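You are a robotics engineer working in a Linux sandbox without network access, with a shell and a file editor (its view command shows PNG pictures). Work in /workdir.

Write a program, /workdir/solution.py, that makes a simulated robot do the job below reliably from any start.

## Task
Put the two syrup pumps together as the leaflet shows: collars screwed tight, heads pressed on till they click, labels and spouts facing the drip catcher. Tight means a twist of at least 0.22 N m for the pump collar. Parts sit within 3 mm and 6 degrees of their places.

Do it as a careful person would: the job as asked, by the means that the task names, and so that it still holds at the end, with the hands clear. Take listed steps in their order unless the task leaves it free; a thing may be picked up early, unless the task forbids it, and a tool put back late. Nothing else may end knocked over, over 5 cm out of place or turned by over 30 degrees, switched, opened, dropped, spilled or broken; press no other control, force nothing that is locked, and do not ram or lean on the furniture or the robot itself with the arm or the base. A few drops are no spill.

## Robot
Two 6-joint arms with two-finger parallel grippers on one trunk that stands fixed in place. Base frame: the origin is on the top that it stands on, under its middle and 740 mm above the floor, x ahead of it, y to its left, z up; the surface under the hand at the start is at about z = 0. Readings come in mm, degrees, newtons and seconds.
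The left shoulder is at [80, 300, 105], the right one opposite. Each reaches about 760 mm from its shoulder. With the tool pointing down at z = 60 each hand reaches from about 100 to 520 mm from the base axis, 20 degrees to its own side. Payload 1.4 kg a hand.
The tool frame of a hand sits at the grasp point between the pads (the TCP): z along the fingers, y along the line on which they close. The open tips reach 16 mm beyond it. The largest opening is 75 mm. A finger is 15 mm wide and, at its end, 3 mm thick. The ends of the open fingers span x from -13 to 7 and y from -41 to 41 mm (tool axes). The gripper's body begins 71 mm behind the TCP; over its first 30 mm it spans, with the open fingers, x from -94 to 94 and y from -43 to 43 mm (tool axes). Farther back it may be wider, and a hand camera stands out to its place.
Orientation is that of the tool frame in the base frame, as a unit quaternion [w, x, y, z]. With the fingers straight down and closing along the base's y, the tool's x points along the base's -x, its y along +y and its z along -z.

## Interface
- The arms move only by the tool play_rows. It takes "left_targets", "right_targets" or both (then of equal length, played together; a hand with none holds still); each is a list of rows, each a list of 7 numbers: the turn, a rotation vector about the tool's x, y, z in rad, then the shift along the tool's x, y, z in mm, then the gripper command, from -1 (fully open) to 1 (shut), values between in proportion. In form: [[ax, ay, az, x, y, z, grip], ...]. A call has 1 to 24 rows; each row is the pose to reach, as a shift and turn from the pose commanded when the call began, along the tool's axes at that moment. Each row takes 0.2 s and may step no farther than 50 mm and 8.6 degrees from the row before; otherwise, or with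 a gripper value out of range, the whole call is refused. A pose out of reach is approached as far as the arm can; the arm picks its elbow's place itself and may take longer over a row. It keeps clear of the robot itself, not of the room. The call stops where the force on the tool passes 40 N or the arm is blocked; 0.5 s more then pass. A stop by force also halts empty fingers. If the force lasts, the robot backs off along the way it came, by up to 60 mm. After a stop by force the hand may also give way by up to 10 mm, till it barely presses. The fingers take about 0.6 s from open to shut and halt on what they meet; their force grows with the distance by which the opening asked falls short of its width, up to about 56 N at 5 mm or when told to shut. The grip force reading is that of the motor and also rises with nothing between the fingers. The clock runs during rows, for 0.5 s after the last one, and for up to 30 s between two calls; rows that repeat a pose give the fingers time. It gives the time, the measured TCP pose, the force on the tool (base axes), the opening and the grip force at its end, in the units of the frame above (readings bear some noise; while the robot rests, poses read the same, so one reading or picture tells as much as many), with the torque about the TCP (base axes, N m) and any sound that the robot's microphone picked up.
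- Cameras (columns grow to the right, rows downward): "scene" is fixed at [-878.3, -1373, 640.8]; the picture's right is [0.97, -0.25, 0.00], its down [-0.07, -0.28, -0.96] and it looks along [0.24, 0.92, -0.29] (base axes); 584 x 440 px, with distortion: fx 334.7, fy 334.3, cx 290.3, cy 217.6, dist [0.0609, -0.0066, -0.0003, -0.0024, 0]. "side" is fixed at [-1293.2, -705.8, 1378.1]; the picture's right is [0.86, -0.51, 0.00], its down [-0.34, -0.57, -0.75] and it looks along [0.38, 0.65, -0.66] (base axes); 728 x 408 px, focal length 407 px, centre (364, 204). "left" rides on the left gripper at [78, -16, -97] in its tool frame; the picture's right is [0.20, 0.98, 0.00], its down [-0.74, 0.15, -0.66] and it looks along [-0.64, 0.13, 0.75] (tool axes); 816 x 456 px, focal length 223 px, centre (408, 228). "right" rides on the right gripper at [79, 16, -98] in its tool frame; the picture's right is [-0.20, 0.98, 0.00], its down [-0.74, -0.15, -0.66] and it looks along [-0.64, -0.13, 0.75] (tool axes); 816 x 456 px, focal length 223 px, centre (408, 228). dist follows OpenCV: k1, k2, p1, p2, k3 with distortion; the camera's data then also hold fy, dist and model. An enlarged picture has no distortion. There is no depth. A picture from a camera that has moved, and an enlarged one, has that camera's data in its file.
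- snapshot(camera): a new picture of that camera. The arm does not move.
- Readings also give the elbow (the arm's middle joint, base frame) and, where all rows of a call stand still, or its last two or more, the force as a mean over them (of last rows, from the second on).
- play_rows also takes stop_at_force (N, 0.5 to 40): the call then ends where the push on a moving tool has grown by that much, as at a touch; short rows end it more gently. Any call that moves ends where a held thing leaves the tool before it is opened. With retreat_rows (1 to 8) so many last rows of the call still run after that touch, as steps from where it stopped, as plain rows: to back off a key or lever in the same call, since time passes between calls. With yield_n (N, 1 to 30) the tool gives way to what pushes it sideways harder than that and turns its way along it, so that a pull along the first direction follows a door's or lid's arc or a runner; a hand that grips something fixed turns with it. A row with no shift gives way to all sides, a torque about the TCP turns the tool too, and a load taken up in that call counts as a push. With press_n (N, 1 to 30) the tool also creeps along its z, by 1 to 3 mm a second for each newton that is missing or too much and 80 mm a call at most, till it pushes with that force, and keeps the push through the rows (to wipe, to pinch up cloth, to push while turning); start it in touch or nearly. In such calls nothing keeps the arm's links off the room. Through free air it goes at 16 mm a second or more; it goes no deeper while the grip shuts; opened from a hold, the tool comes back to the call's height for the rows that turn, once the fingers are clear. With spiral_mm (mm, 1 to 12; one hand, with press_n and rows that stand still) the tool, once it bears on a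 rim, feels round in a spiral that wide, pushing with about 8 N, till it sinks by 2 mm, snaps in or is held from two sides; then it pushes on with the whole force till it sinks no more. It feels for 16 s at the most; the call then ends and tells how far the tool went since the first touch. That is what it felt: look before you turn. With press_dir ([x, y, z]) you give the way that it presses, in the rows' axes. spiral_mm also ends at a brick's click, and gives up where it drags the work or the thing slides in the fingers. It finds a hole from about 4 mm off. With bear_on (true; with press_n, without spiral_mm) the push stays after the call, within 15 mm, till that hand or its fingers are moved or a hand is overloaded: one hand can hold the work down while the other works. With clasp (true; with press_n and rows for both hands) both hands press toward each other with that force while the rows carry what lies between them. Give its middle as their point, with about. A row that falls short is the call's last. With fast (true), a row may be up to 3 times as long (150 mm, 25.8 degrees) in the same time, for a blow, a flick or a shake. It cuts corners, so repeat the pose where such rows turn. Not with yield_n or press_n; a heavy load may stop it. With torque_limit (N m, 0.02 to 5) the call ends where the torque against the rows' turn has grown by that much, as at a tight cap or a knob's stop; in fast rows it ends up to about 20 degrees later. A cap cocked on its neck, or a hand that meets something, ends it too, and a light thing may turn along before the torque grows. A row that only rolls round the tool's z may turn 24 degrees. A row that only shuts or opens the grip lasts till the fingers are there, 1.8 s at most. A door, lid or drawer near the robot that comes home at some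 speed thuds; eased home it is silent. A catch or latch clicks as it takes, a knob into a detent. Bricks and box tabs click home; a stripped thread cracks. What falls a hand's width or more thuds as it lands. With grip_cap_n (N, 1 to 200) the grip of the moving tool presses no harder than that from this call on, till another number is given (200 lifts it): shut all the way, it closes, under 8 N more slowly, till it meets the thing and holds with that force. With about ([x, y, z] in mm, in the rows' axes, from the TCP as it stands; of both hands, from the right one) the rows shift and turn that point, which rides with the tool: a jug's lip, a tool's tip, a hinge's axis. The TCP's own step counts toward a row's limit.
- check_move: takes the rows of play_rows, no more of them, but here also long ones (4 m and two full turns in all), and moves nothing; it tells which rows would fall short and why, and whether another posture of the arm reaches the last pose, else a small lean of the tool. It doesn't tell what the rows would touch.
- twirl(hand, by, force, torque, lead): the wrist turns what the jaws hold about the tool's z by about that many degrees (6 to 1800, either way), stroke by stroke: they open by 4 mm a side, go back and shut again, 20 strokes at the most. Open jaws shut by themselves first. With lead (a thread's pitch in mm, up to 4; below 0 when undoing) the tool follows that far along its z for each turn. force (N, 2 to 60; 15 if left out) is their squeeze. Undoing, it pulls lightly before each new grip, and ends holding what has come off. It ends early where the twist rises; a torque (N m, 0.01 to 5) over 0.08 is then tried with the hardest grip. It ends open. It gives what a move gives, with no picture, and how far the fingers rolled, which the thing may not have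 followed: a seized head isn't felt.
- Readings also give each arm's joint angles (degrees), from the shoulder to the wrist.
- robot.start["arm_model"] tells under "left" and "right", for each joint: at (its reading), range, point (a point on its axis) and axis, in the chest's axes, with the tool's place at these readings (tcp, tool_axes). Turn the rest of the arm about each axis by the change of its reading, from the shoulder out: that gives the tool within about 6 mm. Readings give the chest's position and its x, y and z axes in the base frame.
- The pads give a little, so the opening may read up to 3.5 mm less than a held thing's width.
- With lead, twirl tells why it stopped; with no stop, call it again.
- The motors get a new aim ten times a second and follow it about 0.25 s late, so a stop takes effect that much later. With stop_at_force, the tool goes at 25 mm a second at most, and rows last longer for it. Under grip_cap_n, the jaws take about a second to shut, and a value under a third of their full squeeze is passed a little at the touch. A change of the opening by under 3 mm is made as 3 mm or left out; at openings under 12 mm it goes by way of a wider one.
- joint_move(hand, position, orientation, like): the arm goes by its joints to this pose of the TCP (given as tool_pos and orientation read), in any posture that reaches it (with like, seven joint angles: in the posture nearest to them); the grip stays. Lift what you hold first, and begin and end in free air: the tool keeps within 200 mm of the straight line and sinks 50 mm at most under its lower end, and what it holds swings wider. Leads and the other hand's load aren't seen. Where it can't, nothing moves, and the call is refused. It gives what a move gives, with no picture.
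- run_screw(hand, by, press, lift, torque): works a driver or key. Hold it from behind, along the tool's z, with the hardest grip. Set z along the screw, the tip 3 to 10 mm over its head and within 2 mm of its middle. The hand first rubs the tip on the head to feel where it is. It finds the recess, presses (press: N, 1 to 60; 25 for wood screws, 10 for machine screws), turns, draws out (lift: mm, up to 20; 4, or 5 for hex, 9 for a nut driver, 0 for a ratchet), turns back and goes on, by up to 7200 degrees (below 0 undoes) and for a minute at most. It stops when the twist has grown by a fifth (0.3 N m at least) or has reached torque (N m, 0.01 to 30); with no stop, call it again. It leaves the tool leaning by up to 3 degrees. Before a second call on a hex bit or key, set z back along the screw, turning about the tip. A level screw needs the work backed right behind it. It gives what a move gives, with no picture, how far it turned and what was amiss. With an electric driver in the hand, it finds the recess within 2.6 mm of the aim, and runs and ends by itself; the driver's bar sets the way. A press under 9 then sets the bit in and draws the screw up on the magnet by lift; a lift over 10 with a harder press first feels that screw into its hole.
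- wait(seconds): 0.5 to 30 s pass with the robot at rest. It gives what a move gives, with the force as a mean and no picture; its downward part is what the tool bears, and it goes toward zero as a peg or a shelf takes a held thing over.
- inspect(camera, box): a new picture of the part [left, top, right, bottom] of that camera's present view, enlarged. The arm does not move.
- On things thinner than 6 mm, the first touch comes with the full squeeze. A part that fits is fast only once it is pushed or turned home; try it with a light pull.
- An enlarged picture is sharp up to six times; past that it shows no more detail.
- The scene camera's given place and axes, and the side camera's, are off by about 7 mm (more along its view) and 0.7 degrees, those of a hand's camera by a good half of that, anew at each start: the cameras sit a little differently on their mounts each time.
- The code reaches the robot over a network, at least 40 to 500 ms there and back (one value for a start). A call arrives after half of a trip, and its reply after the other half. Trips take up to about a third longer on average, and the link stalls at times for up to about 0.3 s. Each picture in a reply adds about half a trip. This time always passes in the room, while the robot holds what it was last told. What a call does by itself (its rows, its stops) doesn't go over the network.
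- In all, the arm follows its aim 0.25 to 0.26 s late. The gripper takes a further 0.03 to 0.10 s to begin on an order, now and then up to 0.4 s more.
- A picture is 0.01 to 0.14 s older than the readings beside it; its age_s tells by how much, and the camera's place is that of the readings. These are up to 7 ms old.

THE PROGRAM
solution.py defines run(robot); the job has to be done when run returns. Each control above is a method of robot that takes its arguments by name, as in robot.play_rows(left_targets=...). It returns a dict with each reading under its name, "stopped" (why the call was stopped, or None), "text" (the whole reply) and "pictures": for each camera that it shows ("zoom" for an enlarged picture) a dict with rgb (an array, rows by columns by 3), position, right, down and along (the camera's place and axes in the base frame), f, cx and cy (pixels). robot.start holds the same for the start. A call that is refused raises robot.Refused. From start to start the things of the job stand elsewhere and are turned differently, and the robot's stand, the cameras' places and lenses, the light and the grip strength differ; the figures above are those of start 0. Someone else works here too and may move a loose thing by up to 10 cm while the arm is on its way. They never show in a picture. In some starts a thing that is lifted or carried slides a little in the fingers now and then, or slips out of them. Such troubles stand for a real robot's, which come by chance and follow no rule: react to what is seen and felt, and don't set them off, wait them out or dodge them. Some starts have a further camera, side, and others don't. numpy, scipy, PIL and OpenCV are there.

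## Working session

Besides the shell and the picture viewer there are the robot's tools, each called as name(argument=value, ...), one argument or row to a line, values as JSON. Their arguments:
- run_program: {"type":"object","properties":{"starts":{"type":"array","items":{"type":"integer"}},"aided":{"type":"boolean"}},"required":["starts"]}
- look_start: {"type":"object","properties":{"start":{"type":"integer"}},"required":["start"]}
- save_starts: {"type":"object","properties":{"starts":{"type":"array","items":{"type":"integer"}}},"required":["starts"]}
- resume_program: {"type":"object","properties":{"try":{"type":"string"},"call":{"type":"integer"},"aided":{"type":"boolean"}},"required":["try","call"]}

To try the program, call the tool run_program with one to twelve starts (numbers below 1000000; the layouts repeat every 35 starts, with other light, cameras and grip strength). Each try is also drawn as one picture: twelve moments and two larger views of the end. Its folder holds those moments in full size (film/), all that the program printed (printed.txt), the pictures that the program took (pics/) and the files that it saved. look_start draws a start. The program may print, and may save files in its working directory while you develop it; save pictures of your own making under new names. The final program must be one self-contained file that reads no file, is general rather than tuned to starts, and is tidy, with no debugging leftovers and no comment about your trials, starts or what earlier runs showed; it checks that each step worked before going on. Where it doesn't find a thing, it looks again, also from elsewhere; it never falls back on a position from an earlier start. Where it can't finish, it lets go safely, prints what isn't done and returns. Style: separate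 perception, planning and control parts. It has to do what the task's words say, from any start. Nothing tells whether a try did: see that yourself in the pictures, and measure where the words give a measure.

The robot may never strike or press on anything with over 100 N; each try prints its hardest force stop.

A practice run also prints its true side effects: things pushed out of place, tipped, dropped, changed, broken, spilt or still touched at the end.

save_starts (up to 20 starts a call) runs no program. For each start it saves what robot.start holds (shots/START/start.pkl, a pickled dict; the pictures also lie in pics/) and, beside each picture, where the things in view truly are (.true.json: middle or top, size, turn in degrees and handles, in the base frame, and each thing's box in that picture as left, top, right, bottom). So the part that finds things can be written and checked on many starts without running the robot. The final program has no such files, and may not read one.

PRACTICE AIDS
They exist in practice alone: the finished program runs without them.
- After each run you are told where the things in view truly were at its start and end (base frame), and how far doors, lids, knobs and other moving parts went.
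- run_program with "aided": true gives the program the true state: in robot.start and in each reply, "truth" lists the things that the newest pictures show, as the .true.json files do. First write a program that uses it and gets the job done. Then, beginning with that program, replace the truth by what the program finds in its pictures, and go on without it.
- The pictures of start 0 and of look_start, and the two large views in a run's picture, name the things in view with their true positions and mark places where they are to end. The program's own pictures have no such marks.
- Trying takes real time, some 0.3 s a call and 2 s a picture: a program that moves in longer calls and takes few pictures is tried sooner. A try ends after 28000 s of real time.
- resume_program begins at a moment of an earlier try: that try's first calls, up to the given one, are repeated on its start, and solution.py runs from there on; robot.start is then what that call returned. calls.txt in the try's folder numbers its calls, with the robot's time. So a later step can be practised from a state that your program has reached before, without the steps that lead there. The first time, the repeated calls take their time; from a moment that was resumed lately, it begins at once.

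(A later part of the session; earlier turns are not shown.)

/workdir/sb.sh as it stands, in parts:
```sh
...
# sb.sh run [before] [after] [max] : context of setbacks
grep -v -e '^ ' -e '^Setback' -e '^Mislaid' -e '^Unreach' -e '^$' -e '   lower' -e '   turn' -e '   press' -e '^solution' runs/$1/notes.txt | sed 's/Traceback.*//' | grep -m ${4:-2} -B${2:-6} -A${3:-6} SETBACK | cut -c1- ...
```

run_program(
  starts=[70,71,72,73,74,75,54,49],
  aided=true,
)

```text
start 70: the program ran to its end; ended at 2314 s after 1294 calls; force stops 0; side effects: none; picture: runs/021_start70/film.png
truly, at the start (base frame, mm): syrup stand middle [319.0, 16.0, 24.0], turned -95.0 degrees; drip catcher middle [195.0, 30.0, 9.0], turned -90.0 degrees; brown sugar jar middle [358.0, 180.0, 67.0], turned 85.0 degrees; pump barrel middle [145.0, 167.0, 11.0], turned -90.0 degrees; pump spring middle [339.0, 267.0, 15.0], turned 7.0 degrees; honey jar middle [545.0, -31.0, 67.0], turned -38.0 degrees; pump barrel middle [187.0, -313.0, 11.0], turned 109.0 degrees; pump plunger middle [290.0, -187.0, 46.0], turned -83.0 degrees; pump collar middle [30.0, 138.0, 16.0], turned 128.0 degrees; pump head middle [270.0, 194.0, 14.0], turned -111.0 degrees; pump collar middle [127.0, 34.0, 16.0], turned -169.0 degrees; pump head middle [404.0, -179.0, 14.0], turned 84.0 degrees; leaflet middle [532.0, 250.0, 133.0], turned -89.0 degrees; parts drainer middle [294.0, -215.0, 24.0], turned -83.0 degrees; parts drainer middle [235.0, 313.0, 24.0], turned -84.0 degrees; rice box cover middle [363.0, -500.0, 18.0], turned -90.0 degrees
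truly, at the end (base frame, mm): syrup stand middle [319.0, 16.0, 24.0], turned -95.0 degrees; drip catcher middle [288.0, 19.0, 17.0], turned -95.0 degrees; brown sugar jar middle [353.0, 59.0, 75.0], turned -96.0 degrees; pump barrel middle [354.0, 59.0, 90.0], turned 46.0 degrees; honey jar middle [345.0, -32.0, 75.0], turned -96.0 degrees; pump barrel middle [345.0, -32.0, 90.0], turned 84.0 degrees; pump plunger middle [344.0, -32.0, 159.0], turned -102.0 degrees; pump collar middle [345.0, -32.0, 146.0], turned -172.0 degrees; pump head middle [331.0, 61.0, 198.0], turned -95.0 degrees; pump collar middle [353.0, 59.0, 146.0], turned 31.0 degrees; pump head middle [322.0, -30.0, 198.0], turned -95.0 degrees; long divider middle [231.0, -500.0, 24.0], turned -90.0 degrees; short divider middle [195.0, -500.0, 24.0], turned -90.0 degrees; short divider middle [159.0, -500.0, 24.0], turned -90.0 degrees; divider stand middle [195.0, -500.0, 9.0], turned -90.0 degrees; rice box cover middle [363.0, -500.0, 18.0], turned -90.0 degrees
Setback: the barrel was let fall.
Setback: the plunger was let fall.
Setback: the collar was let fall.
Setback: the head was let fall.
Both pumps are assembled.

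start 71: the program ran to its end; ended at 2278 s after 1515 calls; force stops 0; side effects: none; picture: runs/021_start71/film.png
truly, at the start (base frame, mm): syrup stand middle [500.0, -159.0, 24.0], turned 9.0 degrees; drip catcher middle [287.0, -76.0, 9.0], turned 170.0 degrees; brown sugar jar middle [173.0, 96.0, 67.0], turned -126.0 degrees; pump barrel middle [347.0, 237.0, 14.0], turned 91.0 degrees; pump spring middle [364.0, 24.0, 15.0], turned 170.0 degrees; honey jar middle [483.0, -324.0, 67.0], turned 110.0 degrees; pump barrel middle [188.0, -190.0, 11.0], turned -50.0 degrees; pump spring middle [370.0, -222.0, 15.0], turned -3.0 degrees; pump plunger middle [295.0, -242.0, 46.0], turned -90.0 degrees; pump collar middle [402.0, 312.0, 16.0], turned 72.0 degrees; pump head middle [205.0, 360.0, 14.0], turned 173.0 degrees; pump collar middle [366.0, -309.0, 16.0], turned -176.0 degrees; pump head middle [399.0, 115.0, 14.0], turned 40.0 degrees; parts drainer middle [295.0, -270.0, 24.0], turned -90.0 degrees; parts drainer middle [305.0, 246.0, 24.0], turned -85.0 degrees; leaflet middle [561.0, 181.0, 133.0], turned -86.0 degrees
truly, at the end (base frame, mm): syrup stand middle [500.0, -159.0, 24.0], turned 9.0 degrees; drip catcher middle [505.0, -190.0, 17.0], turned -171.0 degrees; brown sugar jar middle [450.0, -137.0, 75.0], turned 8.0 degrees; pump barrel middle [541.0, -122.0, 90.0], turned 45.0 degrees; pump plunger middle [541.0, -123.0, 160.0], turned -177.0 degrees; honey jar middle [541.0, -122.0, 75.0], turned 8.0 degrees; pump barrel middle [450.0, -137.0, 90.0], turned 95.0 degrees; pump collar middle [541.0, -122.0, 146.0], turned -39.0 degrees; pump head middle [544.0, -145.0, 198.0], turned 7.0 degrees; pump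 collar middle [450.0, -137.0, 146.0], turned -106.0 degrees; pump head middle [453.0, -159.0, 198.0], turned 8.0 degrees; short divider middle [209.0, -550.0, 24.0], turned -90.0 degrees; short divider middle [245.0, -550.0, 24.0], turned -90.0 degrees; long divider middle [281.0, -550.0, 24.0], turned -90.0 degrees
Setback: the catcher slipped out of the fingers.
Setback: the catcher was let fall.
Setback: the spring was let fall.
Setback: the collar was let fall.
Setback: the collar isn't where it was.
Setback: the head was let fall.
Both pumps are assembled.

start 72: the program ran to its end; ended at 2430 s after 1346 calls; force stops 0; side effects: none; picture: runs/021_start72/film.png
truly, at the start (base frame, mm): syrup stand middle [380.0, -29.0, 24.0], turned -87.0 degrees; drip catcher middle [112.0, -49.0, 9.0], turned -87.0 degrees; brown sugar jar middle [407.0, 130.0, 67.0], turned 164.0 degrees; pump barrel middle [278.0, 212.0, 14.0], turned -61.0 degrees; pump spring middle [216.0, 98.0, 15.0], turned -7.0 degrees; pump plunger middle [320.0, 198.0, 46.0], turned -92.0 degrees; honey jar middle [503.0, -178.0, 67.0], turned -176.0 degrees; pump barrel middle [208.0, -223.0, 14.0], turned -95.0 degrees; pump spring middle [339.0, -199.0, 15.0], turned 175.0 degrees; pump plunger middle [262.0, -271.0, 46.0], turned -84.0 degrees; pump collar middle [434.0, 325.0, 16.0], turned -74.0 degrees; pump head middle [271.0, 31.0, 14.0], turned 167.0 degrees; pump collar middle [626.0, -171.0, 16.0], turned 7.0 degrees; pump head middle [423.0, -320.0, 14.0], turned 70.0 degrees; parts drainer middle [321.0, 226.0, 24.0], turned -92.0 degrees; parts drainer middle [264.0, -299.0, 24.0], turned -84.0 degrees
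truly, at the end (base frame, mm): syrup stand middle [380.0, -29.0, 24.0], turned -87.0 degrees; drip catcher middle [349.0, -31.0, 17.0], turned -87.0 degrees; brown sugar jar middle [408.0, 18.0, 75.0], turned -88.0 degrees; pump barrel middle [408.0, 17.0, 90.0], turned 147.0 degrees; pump plunger middle [408.0, 17.0, 159.0], turned 131.0 degrees; honey jar middle [412.0, -74.0, 75.0], turned -88.0 degrees; pump plunger middle [412.0, -73.0, 159.0], turned -158.0 degrees; pump collar middle [412.0, -74.0, 146.0], turned 47.0 degrees; pump head middle [385.0, 16.0, 198.0], turned -88.0 degrees; pump collar middle [408.0, 18.0, 146.0], turned 125.0 degrees; pump head middle [390.0, -74.0, 198.0], turned -87.0 degrees; short divider middle [245.0, -550.0, 24.0], turned -90.0 degrees; short divider middle [209.0, -550.0, 24.0], turned -90.0 degrees; long divider middle [281.0, -550.0, 24.0], turned -90.0 degrees; divider stand middle [245.0, -550.0, 9.0], turned -90.0 degrees
Setback: the barrel was let fall.
Setback: the plunger was let fall.
Setback: the collar was let fall.
Setback: the head was let fall.
Both pumps are assembled.

start 73: the program ran to its end; ended at 1904 s after 1284 calls; force stops 0; side effects: none; picture: runs/021_start73/film.png
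truly, at the start (base frame, mm): syrup stand middle [376.0, -27.0, 24.0], turned -92.0 degrees; drip catcher middle [177.0, 72.0, 9.0], turned 178.0 degrees; brown sugar jar middle [164.0, 210.0, 67.0], turned -69.0 degrees; pump barrel middle [376.0, 260.0, 11.0], turned -21.0 degrees; honey jar middle [543.0, -102.0, 67.0], turned -50.0 degrees; pump barrel middle [125.0, -129.0, 11.0], turned 166.0 degrees; pump plunger middle [307.0, -231.0, 46.0], turned -85.0 degrees; pump collar middle [424.0, 123.0, 16.0], turned -90.0 degrees; pump head middle [182.0, 334.0, 14.0], turned 121.0 degrees; pump collar middle [453.0, -173.0, 16.0], turned 172.0 degrees; pump head middle [183.0, -246.0, 14.0], turned -93.0 degrees; parts drainer middle [310.0, -259.0, 24.0], turned -85.0 degrees; parts drainer middle [295.0, 230.0, 24.0], turned -90.0 degrees; leaflet middle [604.0, 180.0, 133.0], turned -90.0 degrees; rice box cover middle [413.0, -550.0, 18.0], turned -90.0 degrees; long divider middle [281.0, -550.0, 24.0], turned -90.0 degrees
truly, at the end (base frame, mm): syrup stand middle [376.0, -27.0, 24.0], turned -92.0 degrees; drip catcher middle [346.0, -26.0, 17.0], turned -92.0 degrees; brown sugar jar middle [407.0, 18.0, 75.0], turned -93.0 degrees; pump barrel middle [407.0, 18.0, 90.0], turned 27.0 degrees; pump plunger middle [407.0, 18.0, 159.0], turned -73.0 degrees; honey jar middle [405.0, -74.0, 75.0], turned -93.0 degrees; pump barrel middle [405.0, -75.0, 90.0], turned 91.0 degrees; pump plunger middle [405.0, -75.0, 159.0], turned -112.0 degrees; pump collar middle [407.0, 18.0, 146.0], turned 118.0 degrees; pump head middle [383.0, -74.0, 199.0], turned -92.0 degrees; pump collar middle [405.0, -74.0, 146.0], turned -72.0 degrees; pump head middle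 [384.0, 19.0, 198.0], turned -91.0 degrees; short divider middle [209.0, -550.0, 24.0], turned -90.0 degrees; short divider middle [245.0, -550.0, 24.0], turned -90.0 degrees; long divider middle [281.0, -550.0, 24.0], turned -90.0 degrees
Setback: the barrel was let fall.
Setback: the plunger was let fall.
Setback: the collar was let fall.
Setback: the head was let fall.
Both pumps are assembled.

start 74: the program ran to its end; ended at 2365 s after 1631 calls; force stops 0; side effects: none; picture: runs/021_start74/film.png
truly, at the start (base frame, mm): syrup stand middle [395.0, 391.0, 24.0], turned -102.0 degrees; drip catcher middle [262.0, 420.0, 9.0], turned -88.0 degrees; brown sugar jar middle [448.0, 537.0, 67.0], turned 93.0 degrees; pump barrel middle [144.0, 504.0, 11.0], turned 30.0 degrees; pump spring middle [437.0, 649.0, 15.0], turned -42.0 degrees; pump plunger middle [363.0, 590.0, 46.0], turned -90.0 degrees; honey jar middle [570.0, 303.0, 67.0], turned 114.0 degrees; pump barrel middle [113.0, 2.0, 11.0], turned -38.0 degrees; pump spring middle [232.0, 211.0, 15.0], turned -132.0 degrees; pump plunger middle [306.0, 162.0, 46.0], turned -91.0 degrees; pump collar middle [225.0, 691.0, 16.0], turned -104.0 degrees; pump head middle [292.0, 733.0, 14.0], turned -12.0 degrees; pump collar middle [485.0, 69.0, 16.0], turned 72.0 degrees; pump head middle [181.0, 207.0, 14.0], turned -9.0 degrees; lacquer rice box middle [375.0, -435.0, 25.0], turned -90.0 degrees; rice box cover middle [413.0, -150.0, 18.0], turned -90.0 degrees
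truly, at the end (base frame, mm): syrup stand middle [395.0, 391.0, 24.0], turned -102.0 degrees; drip catcher middle [365.0, 397.0, 17.0], turned -102.0 degrees; brown sugar jar middle [434.0, 430.0, 75.0], turned -104.0 degrees; pump barrel middle [434.0, 429.0, 90.0], turned 91.0 degrees; pump spring middle [433.0, 428.0, 107.0], turned -26.0 degrees; pump plunger middle [434.0, 429.0, 159.0], turned 29.0 degrees; honey jar middle [415.0, 340.0, 75.0], turned -104.0 degrees; pump barrel middle [415.0, 339.0, 90.0], turned 101.0 degrees; pump spring middle [413.0, 340.0, 107.0], turned -79.0 degrees; pump plunger middle [415.0, 339.0, 159.0], turned -97.0 degrees; pump collar middle [434.0, 430.0, 146.0], turned 66.0 degrees; pump head middle [413.0, 434.0, 199.0], turned -102.0 degrees; pump collar middle [415.0, 340.0, 146.0], turned -84.0 degrees; pump head middle [393.0, 343.0, 198.0], turned -102.0 degrees
Setback: the barrel slipped out of the fingers.
Setback: the barrel was let fall.
Setback: the plunger was let fall.
Setback: the collar was let fall.
Setback: the head was let fall.
Both pumps are assembled.

start 75: the program ran to its end; ended at 5656 s after 4560 calls; force stops 0; side effects: none; picture: runs/021_start75/film.png
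truly, at the start (base frame, mm): syrup stand middle [371.0, 226.0, 24.0], turned 3.0 degrees; drip catcher middle [140.0, 137.0, 9.0], turned -159.0 degrees; brown sugar jar middle [152.0, 406.0, 67.0], turned -76.0 degrees; pump barrel middle [233.0, 306.0, 11.0], turned -7.0 degrees; pump spring middle [185.0, 595.0, 15.0], turned 162.0 degrees; pump plunger middle [295.0, 402.0, 46.0], turned -90.0 degrees; honey jar middle [431.0, -92.0, 67.0], turned -11.0 degrees; pump barrel middle [514.0, 30.0, 11.0], turned 88.0 degrees; pump spring middle [355.0, -31.0, 15.0], turned -150.0 degrees; pump plunger middle [295.0, -42.0, 46.0], turned -90.0 degrees; pump collar middle [452.0, 468.0, 16.0], turned 87.0 degrees; pump head middle [162.0, 256.0, 14.0], turned -1.0 degrees; pump collar middle [638.0, 10.0, 16.0], turned 83.0 degrees; pump head middle [144.0, -72.0, 14.0], turned 41.0 degrees; rice box cover middle [413.0, -350.0, 18.0], turned -90.0 degrees; long divider middle [281.0, -350.0, 24.0], turned -90.0 degrees
truly, at the end (base frame, mm): syrup stand middle [371.0, 226.0, 24.0], turned 3.0 degrees; drip catcher middle [373.0, 195.0, 17.0], turned 3.0 degrees; brown sugar jar middle [324.0, 254.0, 75.0], turned 1.0 degrees; pump barrel middle [323.0, 253.0, 90.0], turned 61.0 degrees; pump plunger middle [323.0, 254.0, 159.0], turned -42.0 degrees; honey jar middle [416.0, 257.0, 75.0], turned 3.0 degrees; pump barrel middle [417.0, 258.0, 91.0], turned 151.0 degrees; pump plunger middle [418.0, 259.0, 160.0], turned -7.0 degrees; pump collar middle [421.0, 356.0, 16.0], turned 106.0 degrees; pump head middle [162.0, 256.0, 14.0], turned -1.0 degrees; pump collar middle [324.0, 254.0, 146.0], turned -72.0 degrees; pump head middle [144.0, -72.0, 14.0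], turned 41.0 degrees; short divider middle [245.0, -350.0, 24.0], turned -90.0 degrees; short divider middle [209.0, -350.0, 24.0], turned -90.0 degrees; long divider middle [281.0, -350.0, 24.0], turned -90.0 degrees
Setback: the barrel was let fall.
Setback: the spring was let fall.
Setback: the spring isn't in its barrel.
Setback: the spring isn't where it was.
Setback: the spring isn't where it was.
Setback: the collar was let fall.
Setback: the collar doesn't go in.
Setback: the collar doesn't go in.
Setback: the collar doesn't go in.
Setback: the collar doesn't go in.
Setback: the collar doesn't go in.
Setback: the collar doesn't go in.
Setback: the collar doesn't go in.
Setback: the collar doesn't go in.
Setback: the collar doesn't go in.
Setback: the collar doesn't go in.
Setback: the collar doesn't go in.
Not done: fit the collar of the honey jar; tighten the collar of the honey jar; fit the head of the brown jar; fit the head of the honey jar; set the head of the brown jar right; set the head of the honey jar right; take the hands clear.

start 54: the program ran to its end; ended at 2431 s after 1389 calls; force stops 0; side effects: none; picture: runs/021_start54/film.png
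truly, at the start (base frame, mm): syrup stand middle [405.0, 106.0, 24.0], turned -94.0 degrees; drip catcher middle [107.0, 68.0, 9.0], turned 102.0 degrees; brown sugar jar middle [205.0, 378.0, 67.0], turned -157.0 degrees; pump barrel middle [286.0, 498.0, 11.0], turned 142.0 degrees; pump spring middle [404.0, 280.0, 15.0], turned -121.0 degrees; pump plunger middle [295.0, 302.0, 46.0], turned -90.0 degrees; honey jar middle [377.0, -77.0, 67.0], turned 2.0 degrees; pump barrel middle [590.0, -56.0, 11.0], turned 179.0 degrees; pump spring middle [357.0, -221.0, 15.0], turned 111.0 degrees; pump collar middle [448.0, 423.0, 16.0], turned -47.0 degrees; pump collar middle [275.0, 59.0, 16.0], turned 48.0 degrees; pump head middle [288.0, 147.0, 14.0], turned 171.0 degrees; parts drainer middle [295.0, 330.0, 24.0], turned -90.0 degrees; rice box cover middle [413.0, -450.0, 18.0], turned -90.0 degrees; leaflet middle [604.0, 280.0, 133.0], turned -90.0 degrees; long divider middle [281.0, -450.0, 24.0], turned -90.0 degrees
truly, at the end (base frame, mm): syrup stand middle [405.0, 106.0, 24.0], turned -94.0 degrees; drip catcher middle [374.0, 107.0, 17.0], turned 87.0 degrees; brown sugar jar middle [438.0, 149.0, 75.0], turned -95.0 degrees; pump barrel middle [432.0, 58.0, 90.0], turned 60.0 degrees; honey jar middle [432.0, 58.0, 75.0], turned -94.0 degrees; pump barrel middle [438.0, 150.0, 90.0], turned 114.0 degrees; pump plunger middle [432.0, 58.0, 159.0], turned -73.0 degrees; pump collar middle [432.0, 58.0, 146.0], turned 114.0 degrees; pump head middle [416.0, 151.0, 198.0], turned -94.0 degrees; pump collar middle [438.0, 149.0, 146.0], turned -108.0 degrees; pump head middle [410.0, 60.0, 198.0], turned -94.0 degrees; short divider middle [209.0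, -450.0, 24.0], turned -90.0 degrees; short divider middle [245.0, -450.0, 24.0], turned -90.0 degrees; long divider middle [281.0, -450.0, 24.0], turned -90.0 degrees
Setback: the barrel was let fall.
Setback: the spring was let fall.
Setback: the collar was let fall.
Setback: the head was let fall.
Setback: the head didn't stay where it was put.
Both pumps are assembled.

start 49: the program ran to its end; ended at 1877 s after 1368 calls; force stops 0; side effects: none; picture: runs/021_start49/film.png
truly, at the start (base frame, mm): syrup stand middle [403.0, 154.0, 24.0], turned -98.0 degrees; drip catcher middle [266.0, 165.0, 9.0], turned -87.0 degrees; brown sugar jar middle [172.0, 374.0, 67.0], turned 78.0 degrees; pump barrel middle [260.0, 446.0, 20.0], turned -135.0 degrees; pump spring middle [411.0, 345.0, 15.0], turned 71.0 degrees; pump plunger middle [295.0, 352.0, 46.0], turned -90.0 degrees; honey jar middle [426.0, -82.0, 67.0], turned -37.0 degrees; pump barrel middle [585.0, -134.0, 11.0], turned -153.0 degrees; pump spring middle [463.0, -13.0, 15.0], turned -94.0 degrees; pump collar middle [428.0, 420.0, 16.0], turned -16.0 degrees; pump head middle [174.0, 81.0, 14.0], turned 1.0 degrees; pump collar middle [109.0, -147.0, 16.0], turned 78.0 degrees; pump head middle [179.0, -10.0, 14.0], turned -12.0 degrees; rice box cover middle [413.0, -400.0, 18.0], turned -90.0 degrees; parts drainer middle [295.0, 380.0, 24.0], turned -90.0 degrees; long divider middle [281.0, -400.0, 24.0], turned -90.0 degrees
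truly, at the end (base frame, mm): syrup stand middle [403.0, 154.0, 24.0], turned -98.0 degrees; drip catcher middle [372.0, 159.0, 17.0], turned -98.0 degrees; brown sugar jar middle [440.0, 195.0, 75.0], turned -100.0 degrees; pump barrel middle [440.0, 195.0, 90.0], turned -145.0 degrees; pump plunger middle [440.0, 195.0, 159.0], turned -159.0 degrees; honey jar middle [426.0, 104.0, 75.0], turned -100.0 degrees; pump barrel middle [426.0, 104.0, 90.0], turned 133.0 degrees; pump plunger middle [425.0, 104.0, 159.0], turned -90.0 degrees; pump collar middle [440.0, 195.0, 146.0], turned 94.0 degrees; pump head middle [418.0, 198.0, 198.0], turned -98.0 degrees; pump collar middle [426.0, 104.0, 146.0], turned -48.0 degrees; pump head middle [403.0, 107.0, 198.0], turned -98.0 degrees; short divider middle [245.0, -400.0, 24.0], turned -90.0 degrees; short divider middle [209.0, -400.0, 24.0], turned -90.0 degrees; long divider middle [281.0, -400.0, 24.0], turned -90.0 degrees
Setback: the barrel was let fall.
Setback: the plunger was let fall.
Setback: the collar was let fall.
Setback: the head was let fall.
Both pumps are assembled.
```

```bash
cd /workdir && export OMP_NUM_THREADS=1 && grep -h "floor width" runs/021*/notes.txt | awk '{printf "%s ",$5}'; echo; grep -v -e '^ ' -e '^Setback' -e '^Mislaid' -e '^Unreach' -e '^$' -e '   lower' -e '   turn' -e '   press' -e '^solution' runs/021_start75/notes.txt | sed 's/Traceback.*//' | awk '/STEP 6/{f=1} /STEP 10/{f=0} f' | cut -c1-135
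```

```text
10.6 10.7 10.7 10.7 10.6 10.6 10.7 10.7 10.8 10.7 10.6 10.4 10.6 10.7 16.2 16.2 16.2 10.7 10.6 
432 t663 STEP 6 fit the spring of the brown jar
432 t663 move spring left tilt 30 final True
437 t680 #68 measure spring s0.69 n168 d[0.1 0.1 0.  1.3 1.4 0. ] at [344.1 -31.1   0.7]
440 t683 #69 measure spring s0.66 n174 d[-0.1 -0.  -0.  -0.2 -0.2  0.1] at [343.9 -31.9   0.5]
443 t688 gripped 13.5 of 14.0 miss 1.0
445 t690 #70 held spring s0.71 n110 d[-0.1 -1.   0.1 -0.8  0.1  0.4] at [341.1 -33.1  17.1]
445 t690 DROP spring at [341.3 -32.3  31.9]
447 t693 SETBACK the spring was let fallckpoint(job,k)
<run_path>.Mislaid: the spring was let fall
460 t717 doubted []
460 t717 found spring s1.17 lean 83 at [334.3 -11.4   7.6]
460 t717 searched around [341.3 -32.3]: missing []
460 t717 STEP 6 fit the spring of the brown jar
460 t717 move spring right tilt 80 final True
463 t723 #71 measure spring s0.51 n165 d[ 1.1  0.4 -0.6 -0.6 -0.7 -2.3] at [329.5   1.7   3.9]
463 t723 #72 measure spring s0.51 n165 d[ 1.3  0.4 -0.9 -0.6 -0.9 -2.8] at [329.6   1.6   3.4]
466 t726 #73 measure spring s0.52 n164 d[ 0.8  0.2 -0.3 -0.3 -0.5  0.3] at [329.4   0.8   2.8]
466 t726 #74 measure spring s0.51 n164 d[ 0.3  0.1  1.6 -0.2 -0.4  0.2] at [329.    0.6   2.6]
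474 t738 gripped 13.5 of 14.0 miss 2.7
476 t740 #75 held spring s0.55 n110 d[-0.3 -1.5  0.5 -1.7  0.9  0.1] at [331.5  -9.    7.5]
476 t740 #76 held spring s0.60 n115 d[ 0.  -8.7 -0.1 -4.2 -0.1  2.5] at [331.2 -11.8   3.3]
476 t740 #77 held spring s0.59 n113 d[  0.6 -31.2  -0.3  -9.2  -0.7   6.2] at [332.4 -19.1  -5.8]
479 t747 #78 held spring s0.61 n110 d[-0.1 -1.3 -0.  -0.4  0.2  0.9] at [316.4 252.2 172.2]
479 t747 #79 held spring s0.65 n111 d[-0.  -1.9  0.  -1.4  0.1  2.3] at [316.3 254.  172.7]
480 t747 #80 measure brown jar s0.69 n139 d[-0.   0.   0.2 -0.3 -1.5  0.4] at [314.3 252.    7.6]
481 t747 #81 measure barrel s0.62 n170 d[ 0.5  0.1 -0.   0.1 -0.9 -0. ] at [314.3 251.7  23.9]
488 t755 #82 held spring s0.64 n111 d[-0.1 -0.4 -0.2 -0.4  0.3  0.4] at [314.6 251.6 170.9]
488 t755 #83 held spring s0.62 n108 d[-0.2 -6.2  0.4 -0.9  0.1  1.5] at [314.2 254.2 171.3]
489 t755 #84 measure brown jar s0.68 n127 d[ 0.1  0.1  0.2 -0.1 -0.3  0.3] at [314.1 251.8   7.9]
490 t755 #85 measure barrel s0.62 n137 d[ 1.1  0.2 -0.   0.  -0.2  0. ] at [314.1 252.6  24.3]
496 t763 over spring [  0.   -0.   -0.3   1.2  -0.5 154.7]
505 t779 blocked spring [  0.3  -0.1   0.2  -0.6   0.7 149.3]
508 t783 #86 held spring s0.61 n109 d[-0.3 -1.6  0.4 -0.7  0.5  0.6] at [313.2 250.9 166.2]
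508 t783 #87 held spring s0.64 n108 d[-0.2  1.2 -0.4 -1.6  0.6  1.2] at [313.3 251.  166.9]
509 t783 #88 measure brown jar s0.71 n128 d[ 0.2 -0.  -0.1 -0.3 -0.4  0.2] at [313.9 251.7   8.1]
510 t783 #89 measure barrel s0.57 n127 d[ 1.   0.1  0.  -0.2 -0.2 -0.1] at [313.5 252.2  24.4]
510 t783 #90 measure barrel s0.58 n135 d[ 1.9  0.3  0.  -0.4  0.4  0.1] at [313.1 253.9  24.6]
516 t790 #91 held spring s0.65 n109 d[-0.2 -0.2  0.6 -0.3  0.2 -0. ] at [313.9 249.6 171.4]
516 t790 #92 held spring s0.67 n108 d[-0.2 -7.1  0.6 -0.8 -0.   1.8] at [313.6 253.2 171.5]
517 t790 #93 measure brown jar s0.70 n123 d[ 0.   0.1  0.6 -0.1 -0.4 -0.2] at [313.7 251.3   7.9]
518 t790 #94 measure barrel s0.59 n127 d[ 1.2  0.1 -0.  -0.2 -0.2  0.1] at [313.5 252.5  24.3]
518 t790 #95 measure barrel s0.60 n136 d[ 2.2  0.3  0.  -0.4  0.6  0.2] at [313.1 254.4  24.5]
524 t798 over spring [ -0.1   0.1   0.4  -1.8   0.5 154.8]
536 t818 blocked spring [  0.5  -0.3  -0.1   1.1   0.6 149.9]
539 t822 #96 held spring s0.65 n107 d[-0.2  1.   0.3  0.   0.3 -0.1] at [313.8 249.1 166.3]
539 t822 #97 held spring s0.66 n108 d[ 0.1 -2.6 -0.4 -1.   0.1  2.6] at [313.6 252.9 166.7]
540 t822 #98 measure brown jar s0.68 n124 d[ 0.   0.1 -0.2 -0.6 -0.   0.1] at [313.  251.3   8. ]
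541 t822 #99 measure barrel s0.54 n110 d[ 1.   0.  -0.   0.1 -0.  -0. ] at [313.4 252.3  24.3]
541 t822 #100 measure barrel s0.55 n124 d[ 2.3  0.3  0.  -0.2  1.   0.3] at [312.8 254.9  24.6]
547 t829 #101 held spring s0.63 n106 d[-0.1 -0.4  0.1 -0.5  0.1  0.1] at [312.6 252.1 166.7]
547 t829 #102 held spring s0.63 n109 d[-0.  -4.2 -0.   1.3  0.1 -0.8] at [312.7 251.8 165.1]
548 t829 #103 measure brown jar s0.67 n127 d[-0.   0.2 -0.2  1.3 -0.6  0.3] at [314.1 250.7   8.3]
549 t829 #104 measure barrel s0.53 n107 d[ 0.9  0.1 -0.   0.  -0.2  0. ] at [314.3 251.5  24.6]
549 t829 #105 measure barrel s0.53 n118 d[ 2.1  0.2 -0.  -0.1  0.9  0.3] at [314.1 254.   24.9]
554 t836 over spring [ -0.2  -0.3  -0.1   1.7  -1.2 155.5]
568 t860 blocked spring [  0.2   0.1   0.3  -0.4   0.4 150.1]
571 t863 #106 held spring s0.63 n106 d[-0.3  0.1  0.8 -0.1  0.5  0.1] at [314.6 251.3 165.1]
571 t863 #107 held spring s0.62 n105 d[-0.3  0.1  0.7 -0.7  0.4  0.8] at [314.7 252.1 165.5]
572 t863 #108 measure brown jar s0.74 n120 d[ 0.4  0.2  0.4 -0.2  0.3  0. ] at [313.7 251.4   8.3]
573 t863 #109 measure barrel s0.63 n96 d[ 0.7  0.4 -0.   0.4 -0.5 -0.3] at [314.  250.8  24.3]
577 t868 #110 held spring s0.63 n107 d[-0.3 -0.1  0.6  0.5  0.6 -0.4] at [314.6 246.9 168.4]
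577 t868 #111 held spring s0.66 n105 d[-0.3 -8.1  0.5  0.1  0.3  1.1] at [314.3 250.5 168.6]
578 t868 #112 measure brown jar s0.65 n122 d[ 0.   0.1 -0.5  0.4 -0.8 -0.3] at [314.  250.6   8. ]
579 t868 #113 measure barrel s0.54 n104 d[ 0.6  0.4  0.   0.3 -0.3 -0.1] at [314.1 250.9  24.3]
579 t868 #114 measure barrel s0.54 n109 d[1.8 0.3 0.  0.3 0.7 0.2] at [314.2 253.4  24.6]
582 t872 over spring [ -0.1  -0.1  -0.1  -0.3   0.2 156.4]
600 t901 blocked spring [  0.7  -0.2   0.5  -1.4   1.8 144. ]
603 t905 #115 held spring s0.55 n113 d[-0.  -0.5  0.  -0.4 -0.5 -0.5] at [313.9 247.5 168.1]
603 t905 #116 held spring s0.59 n108 d[ 0.2 -0.8 -0.2 -2.3 -0.8  1.6] at [313.8 250.2 169.2]
603 t905 #117 held spring s0.62 n136 d[ 0.3 -4.1 -0.6 10.2 -0.3  1.4] at [314.3 246.5 157.6]
604 t905 #118 measure brown jar s0.66 n136 d[ 0.1  0.1 -0.1  0.3 -0.  -0.3] at [314.2 250.7   7.8]
605 t905 #119 measure barrel s0.63 n138 d[ 0.5  0.1 -0.  -0.  -0.9 -0. ] at [314.2 250.2  24. ]
612 t913 #120 held spring s0.54 n131 d[-0.2  0.1  0.4  0.5  0.2  0.1] at [314.3 254.1 164.3]
612 t913 #121 held spring s0.59 n133 d[-0.1  3.1  0.2  0.1  0.1  3.2] at [314.1 256.3 163.4]
612 t913 #122 held spring s0.64 n104 d[ -0.1  -1.2   0.5 -10.5  -0.1  -3. ] at [314.  256.5 175.6]
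613 t913 #123 measure brown jar s0.63 n116 d[ 0.1  0.  -0.   0.   0.2  0.2] at [314.1 251.1   8. ]
614 t913 #124 measure barrel s0.76 n162 d[ 0.7  0.   0.   0.  -0.7  0.1] at [314.2 250.8  24.4]
619 t921 over spring [  0.    0.    0.    0.1  -0.1 156.1]
640 t953 blocked spring [ -0.6   0.5   0.   -1.9  -2.2 149. ]
643 t957 #125 held spring s0.61 n103 d[ 0.2  0.3 -0.3 -0.5 -0.3 -0.3] at [314.  252.8 170.1]
643 t957 #126 held spring s0.60 n104 d[ 0.1  0.6  0.1 -0.8 -0.4  0.1] at [313.9 253.2 170.2]
644 t957 #127 measure brown jar s0.64 n135 d[ 0.1 -0.  -0.1 -1.  -0.5 -0.3] at [313.2 250.8   7.7]
645 t957 #128 measure barrel s0.67 n131 d[ 0.7 -0.1 -0.  -0.1 -0.9  0.1] at [313.1 250.4  24. ]
652 t965 #129 held spring s0.57 n103 d[-0.3 -1.5  0.4 -0.1  0.4 -0.3] at [312.5 244.5 170.3]
652 t965 #130 held spring s0.60 n103 d[-0.4 -1.5  0.6  0.4  0.4 -1.1] at [312.6 243.5 170.1]
653 t965 #131 measure brown jar s0.70 n110 d[ 0.1 -0.   0.1 -0.1 -0.3  0.8] at [313.1 250.6   8.5]
654 t965 #132 measure barrel s0.59 n168 d[-0.2 -0.  -0.  -0.2 -1.  -0.3] at [313.  249.2  24.5]
654 t965 #133 measure barrel s0.65 n169 d[-0.3  0.1 -0.  -0.3 -2.8 -0.3] at [312.7 247.2  24.5]
656 t968 over spring [  0.   -0.2  -0.2  -0.5  -0.3 156.1]
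671 t989 in spring [ -0.   -0.3   0.   -0.6  -0.6 137. ]
673 t991 SOUND heard: thud
678 t1004 #134 measure barrel s0.83 n224 d[ 0.   0.1 -0.  -0.6  1.6  0.3] at [312.4 252.2  25.1]
679 t1004 floor width 16.2
681 t1006 #135 measure barrel s0.82 n229 d[ 0.  -0.1  0.  -0.   1.8  1.1] at [313.2 252.4  25.9]
682 t1006 floor width 16.2
684 t1008 #136 measure barrel s0.86 n218 d[-0.1 -0.1 -0.  -0.2  2.   0.6] at [313.  252.5  25.4]
685 t1008 floor width 16.2
685 t1008 SETBACK the spring isn't in its barrel
<run_path>.Mislaid: the spring isn't in its barrel
695 t1019 doubted []
695 t1019 found spring s0.96 lean 92 at [143.4 236.9   1.5]
695 t1019 searched around [313.  243.5]: missing []
695 t1019 STEP 6 fit the spring of the brown jar
695 t1019 move spring left tilt 80 final True
699 t1036 #137 measure spring s0.09 n111 d[-0.3  0.   1.2  2.7  0.9 -0.1] at [146.1 252.3   1.8]
699 t1036 #138 measure spring s0.10 n118 d[ 0.3 -0.   0.2  2.7  8.8  0. ] at [146.4 260.2   2.1]
699 t1036 SETBACK the spring isn't where it wase 2956, in g
<run_path>.Mislaid: the spring isn't where it was
711 t1057 doubted []
711 t1057 found spring s0.99 lean 92 at [254.2  30.3   2.2]
711 t1057 searched around [143.4 236.9]: missing []
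711 t1057 STEP 6 fit the spring of the brown jar
711 t1057 move spring left tilt 30 final True
716 t1078 #139 measure spring s0.66 n164 d[-0.  -0.2 -0.   1.1 -0.  -1. ] at [178.9 594.2  -0.9]
719 t1081 #140 measure spring s0.71 n165 d[0.1 0.1 0.  0.2 0.6 0.7] at [177.7 593.8   0.9]
721 t1085 gripped 13.5 of 14.0 miss 1.7
723 t1087 #141 held spring s0.68 n99 d[ 0.7 -2.  -0.1 -1.7 -1.   0.8] at [181.2 592.6  21.8]
726 t1094 #142 held spring s0.74 n104 d[-0.1  0.2  0.1  1.  -0.1  0.2] at [314.2 251.6 173.1]
727 t1094 #143 measure brown jar s0.65 n112 d[-0.2  0.3  0.2 -0.1  1.2 -0.5] at [312.7 251.5   8. ]
728 t1094 #144 measure barrel s0.88 n123 d[-0.2 -0.2 -0.  -0.4  0.4  0.1] at [313.1 252.2  24.4]
733 t1100 #145 held spring s0.73 n105 d[ 0.  -0.6 -0.  -0.   0.1 -0.4] at [312.4 252.7 168.9]
734 t1100 #146 measure brown jar s0.71 n109 d[-0.5  0.4 -0.3  0.3 -0.   0. ] at [312.5 250.8   8. ]
735 t1100 #147 measure barrel s0.88 n123 d[-0.2 -0.2  0.  -0.4  0.3  0.1] at [313.2 252.2  24.4]
737 t1103 over spring [ -0.1   0.2  -0.1   0.1   0.3 155.8]
744 t1112 in spring [  0.1  -0.2   0.1   0.5  -1.  136. ]
749 t1118 #148 measure barrel s0.79 n217 d[-0.   0.2 -0.   0.5  1.7  1.3] at [312.7 252.5  25.6]
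750 t1118 floor width 10.7
750 t1118 CHECKPOINT 6
750 t1118 STEP 7 fit the spring of the honey jar
750 t1118 push spring along [0.6 0.8 0. ] by 70
755 t1140 #149 measure spring s0.19 n88 d[-0.8  0.1  4.3  1.8 -2.1 -1. ] at [256.5  42.6   1.6]
755 t1140 #150 measure spring s0.17 n97 d[-3.8  0.4  4.7  1.7 -1.  -1.3] at [256.3  43.7   0.5]
755 t1140 SETBACK the spring isn't where it wasf.place(pump, role)
<run_path>.Mislaid: the spring isn't where it was
767 t1161 doubted []
767 t1161 found spring s1.15 lean 82 at [361.2  42.5   3.2]
767 t1161 searched around [254.2  30.3]: missing []
767 t1161 STEP 7 fit the spring of the honey jar
767 t1161 move spring left tilt 80 final True
770 t1170 #151 measure spring s0.51 n163 d[-0.  -0.   1.9 -0.4 -1.2  0. ] at [358.1  55.4   1.3]
770 t1170 #152 measure spring s0.54 n161 d[ 1.3  0.2  4.7  0.4 -3.2 -3.4] at [358.2  53.3  -1.9]
773 t1174 #153 measure spring s0.54 n164 d[ 1.   0.2 -1.2 -0.4 -0.8  0.5] at [358.   55.5   4.5]
773 t1174 #154 measure spring s0.54 n164 d[ 3.1  0.7 -1.3 -0.2 -0.9 -0.7] at [358.2  55.4   3.8]
775 t1178 gripped 13.5 of 14.0 miss 1.1
777 t1180 #155 held spring s0.64 n117 d[ 0.2  1.4 -0.   0.1 -0.9 -0.2] at [357.1  54.6  21.4]
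777 t1180 #156 held spring s0.65 n117 d[-0.1  6.7  0.3 -2.2  0.1  2.2] at [358.6  52.7  20.3]
780 t1186 #157 held spring s0.70 n120 d[-0.   3.3 -0.3 -0.2  0.  -0.4] at [407.9 256.4 170.9]
781 t1186 #158 measure honey jar s0.72 n121 d[-0.1 -0.1 -0.7 -0.5 -0.6  0.4] at [406.8 254.7   8.4]
782 t1186 #159 measure barrel s0.67 n94 d[-0.4 -0.3 -0.  -0.2  0.2 -0.3] at [406.7 254.8  24.4]
785 t1190 #160 held spring s0.70 n119 d[-0.   3.1 -0.  -0.4 -0.2  0.4] at [405.9 255.9 169.4]
786 t1190 #161 measure honey jar s0.79 n113 d[-0.1 -0.1  0.1  0.3 -0.2 -0.1] at [407.3 254.5   8.3]
787 t1190 #162 measure barrel s0.67 n91 d[-0.4 -0.3  0.  -0.4  0.2 -0.3] at [407.  254.3  24.3]
789 t1193 over spring [ -0.2  -0.2  -0.2  -0.3   0.1 156. ]
796 t1202 in spring [ -0.    0.3  -0.3  -0.3  -1.5 136.2]
801 t1210 #163 measure barrel s0.79 n219 d[-0.1  0.1 -0.  -1.5 -0.1  0.7] at [405.7 254.2  25.3]
802 t1210 floor width 10.6
802 t1210 CHECKPOINT 7
802 t1210 STEP 8 fit the plunger of the brown jar
802 t1210 move plunger left tilt 30 final True
805 t1220 #164 measure plunger s0.82 n224 d[-0.4 -0.3  0.   0.6 -0.4 -0.3] at [287.5 399.8   8.1]
808 t1223 #165 measure plunger s0.83 n222 d[-0.1 -0.1 -0.   0.2  0.   0. ] at [287.7 399.7   8.2]
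810 t1227 gripped 6.9 of 8.0 miss 1.6
812 t1228 #166 held plunger s0.77 n190 d[-0.2 -0.9  0.1 -0.6 -0.3  0.2] at [287.5 396.8  28.9]
814 t1232 #167 held plunger s0.81 n190 d[ 0.  -0.1 -0.   0.4 -0.1 -0.3] at [310.9 254.1 169.6]
815 t1232 #168 measure brown jar s0.66 n117 d[-0.   0.1  0.4  1.1  0.2 -0.3] at [313.5 251.    7.7]
816 t1232 #169 measure barrel s0.83 n114 d[-0.3 -0.3 -0.  -0.6  0.5  0.5] at [313.5 251.1  24.5]
821 t1238 #170 held plunger s0.80 n190 d[-0.1 -0.1  0.   0.1 -0.1 -0.1] at [313.  251.6 169.5]
822 t1238 #171 measure brown jar s0.68 n112 d[-0.1  0.  -0.2  0.   0.2 -0.1] at [313.5 251.    7.6]
823 t1238 #172 measure barrel s0.82 n119 d[-0.3 -0.2 -0.  -0.6  0.5  0.5] at [313.2 251.4  24.4]
827 t1243 over plunger [ -0.   -0.    0.   -0.5   0.5 156.2]
844 t1264 in plunger [ -0.2  -0.7  -0.3   1.1  -1.3 113.4]
848 t1269 #173 measure plunger s0.85 n133 d[-0.1 -0.2  0.  -0.4 -1.2  0.1] at [312.4 250.8 122.3]
848 t1269 rests plunger [ -0.3  -0.1 120.   -1.1  -0.2   0.6]
848 t1269 CHECKPOINT 8
848 t1269 STEP 9 fit the plunger of the honey jar
848 t1269 move plunger left tilt 30 final True
851 t1276 #174 measure plunger s0.80 n221 d[-0.   0.1  0.  -0.3  0.1 -0.2] at [283.4 -44.9   7.8]
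855 t1280 #175 measure plunger s0.78 n220 d[ 0.  -0.1 -0.   0.  -0.1  0. ] at [283.4 -44.9   7.8]
862 t1290 gripped 6.9 of 8.0 miss 0.9
864 t1292 #176 held plunger s0.73 n190 d[ 0.4 -1.8 -0.2 -1.  -0.8  1.3] at [280.1 -45.3  29.3]
866 t1297 #177 held plunger s0.82 n190 d[-0.1 -0.1  0.1  0.2  0.2 -0.1] at [406.6 253.2 171.8]
867 t1297 #178 measure honey jar s0.64 n145 d[ 0.1  0.3 -0.6 -1.7  0.8  0.2] at [405.2 255.4   8.5]
868 t1297 #179 measure barrel s0.80 n123 d[ 0.2 -0.1 -0.  -0.4 -0.3 -0.5] at [405.6 255.1  24.3]
871 t1300 #180 held plunger s0.80 n190 d[-0.  -0.2  0.   0.1 -0.  -0.3] at [405.  255.1 169.3]
872 t1300 #181 measure honey jar s0.64 n152 d[ 0.2  0.4  0.1  0.4 -0.3 -0. ] at [405.2 255.4   8.5]
873 t1300 #182 measure barrel s0.79 n116 d[ 0.1 -0.2 -0.  -0.4 -0.1 -0. ] at [405.8 254.8  24.7]
879 t1308 over plunger [ -0.2  -0.    0.   -1.1  -0.1 156.2]
898 t1332 in plunger [ -0.2  -0.8   0.1   2.2   0.1 111.9]
902 t1336 #183 measure plunger s0.80 n132 d[-0.3 -0.   0.   0.2  0.7 -0.6] at [405.6 255.1 122. ]
902 t1336 rests plunger [-0.3  0.   7.5  0.4 -0.3 -0.7]
902 t1336 CHECKPOINT 9
```

```bash
cd /workdir && export OMP_NUM_THREADS=1 && cat > nt.sh <<'P'
#!/bin/bash
# nt.sh run from to : notes between two call numbers
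grep -E '^[0-9]+ t[0-9]+ [^ ]' runs/$1/notes.txt | sed 's/Traceback.*//' | awk -v a=$2 -v b=$3 '$1>=a && $1<=b' | cut -c1-${4:-125}
P
chmod +x nt.sh; ./nt.sh 021_start75 903 1500 | grep -v -e "measure honey" -e "measure brown" -e "measure barrel" | awk '/STEP 12/{f=1} f' | head -42; cat tr.py; cat show.py
```

```text
# tr.py run word a-b : true poses of things as they change
import pickle,sys
L=pickle.load(open(f'runs/{sys.argv[1]}/log.pkl','rb'));a,b=map(int,sys.argv[3].split('-')) if sys.argv[3:] else (0,99999);seen=set()
for n,name,kw,r in L:
    for t in r.get('truth',[]):
        k=(t['name'],tuple(t.get('centre',())),round(t.get('tilt',0)/3))
        if any(w in t['name'] for w in sys.argv[2].split(',')) and a<=n<=b and k not in seen: seen.add(k);print(n,t['name'],t['centre'],'yaw',t.get('yaw'),'tilt',t.get('tilt',0))
# show.py run item...   item: #fit or picture number ; options w= c=
exec(open('dev.py').read())
run=sys.argv[1];o=dict(w=560,c=3);ims=[];F=None
for a in sys.argv[2:]:
    if '=' in a: o[a[0]]=int(a[2:]);continue
    r=run
    if ':' in a: r,a=a.split(':');F=None
    if a[0]=='f': F=F or load_fits(r);im=fit_image(F[int(a[1:])])
    else: im=cv2.convertScaleAbs(cv2.imread(sorted(glob.glob(f'runs/{r}/im{int(a):04d}*.png'))[-1]),alpha=1.5)
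    cv2.putText(im,a,(8,30),0,1,(0,0,255),2);ims.append(im)
    if r!=run: F=None
sheet(ims,o['c'],o['w'])
```

```bash
cd /workdir && export OMP_NUM_THREADS=1 && ./nt.sh 021_start75 903 1060 | grep -v -e "measure honey" -e "measure brown" -e "measure barrel" | head -42; ./nt.sh 021_start75 903 5000 | grep -e SETBACK -e STEP -e " move " -e "in collar" -e tight | cut -c1-70 | head -20; python3 tr.py 021_start75 collar 900-1000 | head -20
```

```text
905 t1341 #184 measure collar s0.87 n187 d[-0.  -0.  -0.   0.6 -0.1 -0.5] at [444.9 465.4  -0.4]
908 t1344 #185 measure collar s0.90 n183 d[-0.   0.   0.  -0.   0.3  0.3] at [444.9 465.7  -0. ]
913 t1352 gripped 41.2 of 42.0 miss 1.8
915 t1353 #186 held collar s0.89 n158 d[ 0.   0.1  0.  -0.2  1.5  0.1] at [444.6 467.6  19.2]
916 t1357 DROP collar at [380.4 341.9 239. ]
917 t1358 SOUND heard: thud
918 t1359 SETBACK the collar was let fallry
927 t1372 doubted []
927 t1372 found collar s0.99 lean 0 at [374.9 340.1  17.5]
927 t1372 searched around [380.4 341.9]: missing []
927 t1372 STEP 10 fit the collar of the brown jar
927 t1372 move collar left tilt 40 final True
930 t1386 #187 measure collar s0.52 n183 d[-0.1 -0.3  0.   0.9  0.3 -1.1] at [375.8 340.4   1. ]
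930 t1386 #188 measure collar s0.61 n181 d[ 1.9  0.3 -0.   1.6 -0.8 -0.9] at [376.3 339.7   1.1]
933 t1389 #189 measure collar s0.63 n179 d[ 0.3  0.2 -0.  -0.6  0.   0.2] at [375.7 339.8   1.2]
940 t1398 gripped 40.3 of 42.0 miss 1.1
942 t1400 #190 held collar s0.63 n142 d[ 0.4  0.8 -0.3 -0.2 -0.5  0.3] at [372.9 339.6  21.9]
942 t1400 #191 held collar s0.63 n144 d[ 0.4  0.8 -0.3 -0.2 -0.5  0.3] at [372.9 339.6  21.9]
944 t1405 #192 held collar s0.66 n139 d[-0.   0.5  0.  -0.  -0.   0. ] at [315.2 253.  213.4]
944 t1405 #193 held collar s0.65 n138 d[-0.1  0.5  0.  -0.  -0.   0. ] at [315.2 253.  213.4]
947 t1405 #197 measure plunger s0.74 n131 d[ 0.   0.1  0.  -0.1 -0.4  0.1] at [312.2 251.3 122. ]
951 t1410 #198 held collar s0.65 n139 d[ 0.   0.1 -0.   0.3 -0.1 -0.1] at [312.2 251.4 209.3]
951 t1410 #199 held collar s0.65 n138 d[-0.   0.2 -0.   0.4 -0.1 -0.2] at [312.1 251.5 209.4]
954 t1410 #202 measure plunger s0.81 n131 d[-0.   0.1 -0.  -0.2 -0.4  0.1] at [312.1 251.6 122.1]
956 t1413 over collar [  0.1  -0.1   0.    0.1  -0.6 196.2]
979 t1445 blocked collar [ -0.3  -0.7  -0.    0.8  -0.5 150.4]
982 t1449 #203 held collar s0.66 n138 d[-0.1 -0.   0.1 -0.1  0.3  0.1] at [312.5 252.2 210.1]
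982 t1449 #204 held collar s0.67 n137 d[-0.1  0.   0.1 -0.   0.2 -0. ] at [312.4 252.3 210.1]
985 t1449 #207 measure plunger s0.81 n131 d[-0.1  0.2  0.   0.  -0.3  0. ] at [312.7 251.3 122.2]
991 t1456 #208 held collar s0.67 n136 d[-0.  -0.2  0.  -0.  -0.   0.1] at [312.6 251.  208.7]
991 t1456 #209 held collar s0.66 n138 d[-0.   0.   0.   0.1 -0.   0. ] at [312.5 251.1 208.7]
994 t1456 #212 measure plunger s0.79 n131 d[-0.1  0.2  0.  -0.  -0.3  0.1] at [312.6 251.3 122.2]
999 t1463 over collar [  0.1  -0.1   0.1   0.2   0.3 195.7]
1022 t1495 blocked collar [ -0.4  -0.3   0.1   1.2   0.4 150. ]
1025 t1499 #213 held collar s0.67 n141 d[ 0.1  0.6 -0.1  0.1 -0.1 -0.2] at [313.9 253.  209.1]
1025 t1499 #214 held collar s0.66 n137 d[ 0.1  0.1 -0.1 -0.  -0.1  0.1] at [314.2 252.7 209. ]
1028 t1499 #217 measure plunger s0.78 n130 d[ 0.1  0.1 -0.  -0.  -0.4 -0.2] at [313.4 250.6 122. ]
1033 t1505 #218 held collar s0.67 n138 d[-0.1  0.   0.1 -0.1  0.1  0. ] at [314.8 248.8 208.5]
1033 t1505 #219 held collar s0.67 n138 d[-0.1 -0.   0.1 -0.1  0.1  0.1] at [314.8 248.8 208.5]
1036 t1505 #222 measure plunger s0.81 n130 d[ 0.   0.1 -0.  -0.1 -0.4 -0.1] at [313.3 250.5 122.3]
1038 t1508 over collar [ -0.1  -0.1   0.1   0.1  -0.3 195.8]
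918 t1359 SETBACK the collar was let fallry
927 t1372 STEP 10 fit the collar of the brown jar
927 t1372 move collar left tilt 40 final True
1227 t1728 SETBACK the collar doesn't go in
1244 t1750 STEP 10 fit the collar of the brown jar
1244 t1750 move collar left tilt 40 final True
1551 t2105 SETBACK the collar doesn't go in
1567 t2125 STEP 10 fit the collar of the brown jar
1567 t2125 move collar left tilt 50 final True
1627 t2199 in collar [  0.1  -0.5   0.2  -0.9   0.7 129.1]
1631 t2203 STEP 11 tighten the collar of the brown jar
1806 t2444 tight at 122.8
1806 t2444 STEP 12 fit the collar of the honey jar
1806 t2444 move collar left tilt 30 final True
2098 t2787 SETBACK the collar doesn't go in
2118 t2813 STEP 12 fit the collar of the honey jar
2118 t2813 move collar left tilt 50 final True
2408 t3148 SETBACK the collar doesn't go in
2425 t3170 STEP 12 fit the collar of the honey jar
2425 t3170 move collar left tilt 40 final True
900 pump collar [452.0, 468.0, 16.0] yaw 87.0 tilt 0
900 pump collar [638.0, 10.0, 16.0] yaw 83.0 tilt 0
913 pump collar [452.0, 470.0, 16.0] yaw 86.0 tilt 0
914 pump collar [452.0, 471.0, 34.0] yaw 86.0 tilt 1
916 pump collar [389.0, 344.0, 239.0] yaw 97.0 tilt 14
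917 pump collar [383.0, 343.0, 24.0] yaw 95.0 tilt 166
918 pump collar [384.0, 342.0, 16.0] yaw 99.0 tilt 180
940 pump collar [383.0, 342.0, 16.0] yaw 99.0 tilt 180
941 pump collar [381.0, 342.0, 36.0] yaw 99.0 tilt 179
943 pump collar [324.0, 255.0, 228.0] yaw 113.0 tilt 177
948 pump collar [321.0, 254.0, 222.0] yaw 113.0 tilt 177
949 pump collar [321.0, 254.0, 223.0] yaw 113.0 tilt 177
950 pump collar [321.0, 254.0, 224.0] yaw 113.0 tilt 176
955 pump collar [321.0, 253.0, 219.0] yaw 113.0 tilt 176
956 pump collar [321.0, 253.0, 218.0] yaw 113.0 tilt 176
957 pump collar [320.0, 254.0, 216.0] yaw 113.0 tilt 176
958 pump collar [321.0, 255.0, 213.0] yaw 113.0 tilt 176
959 pump collar [321.0, 255.0, 210.0] yaw 113.0 tilt 176
960 pump collar [321.0, 255.0, 207.0] yaw 113.0 tilt 176
961 pump collar [321.0, 254.0, 204.0] yaw 113.0 tilt 176
```

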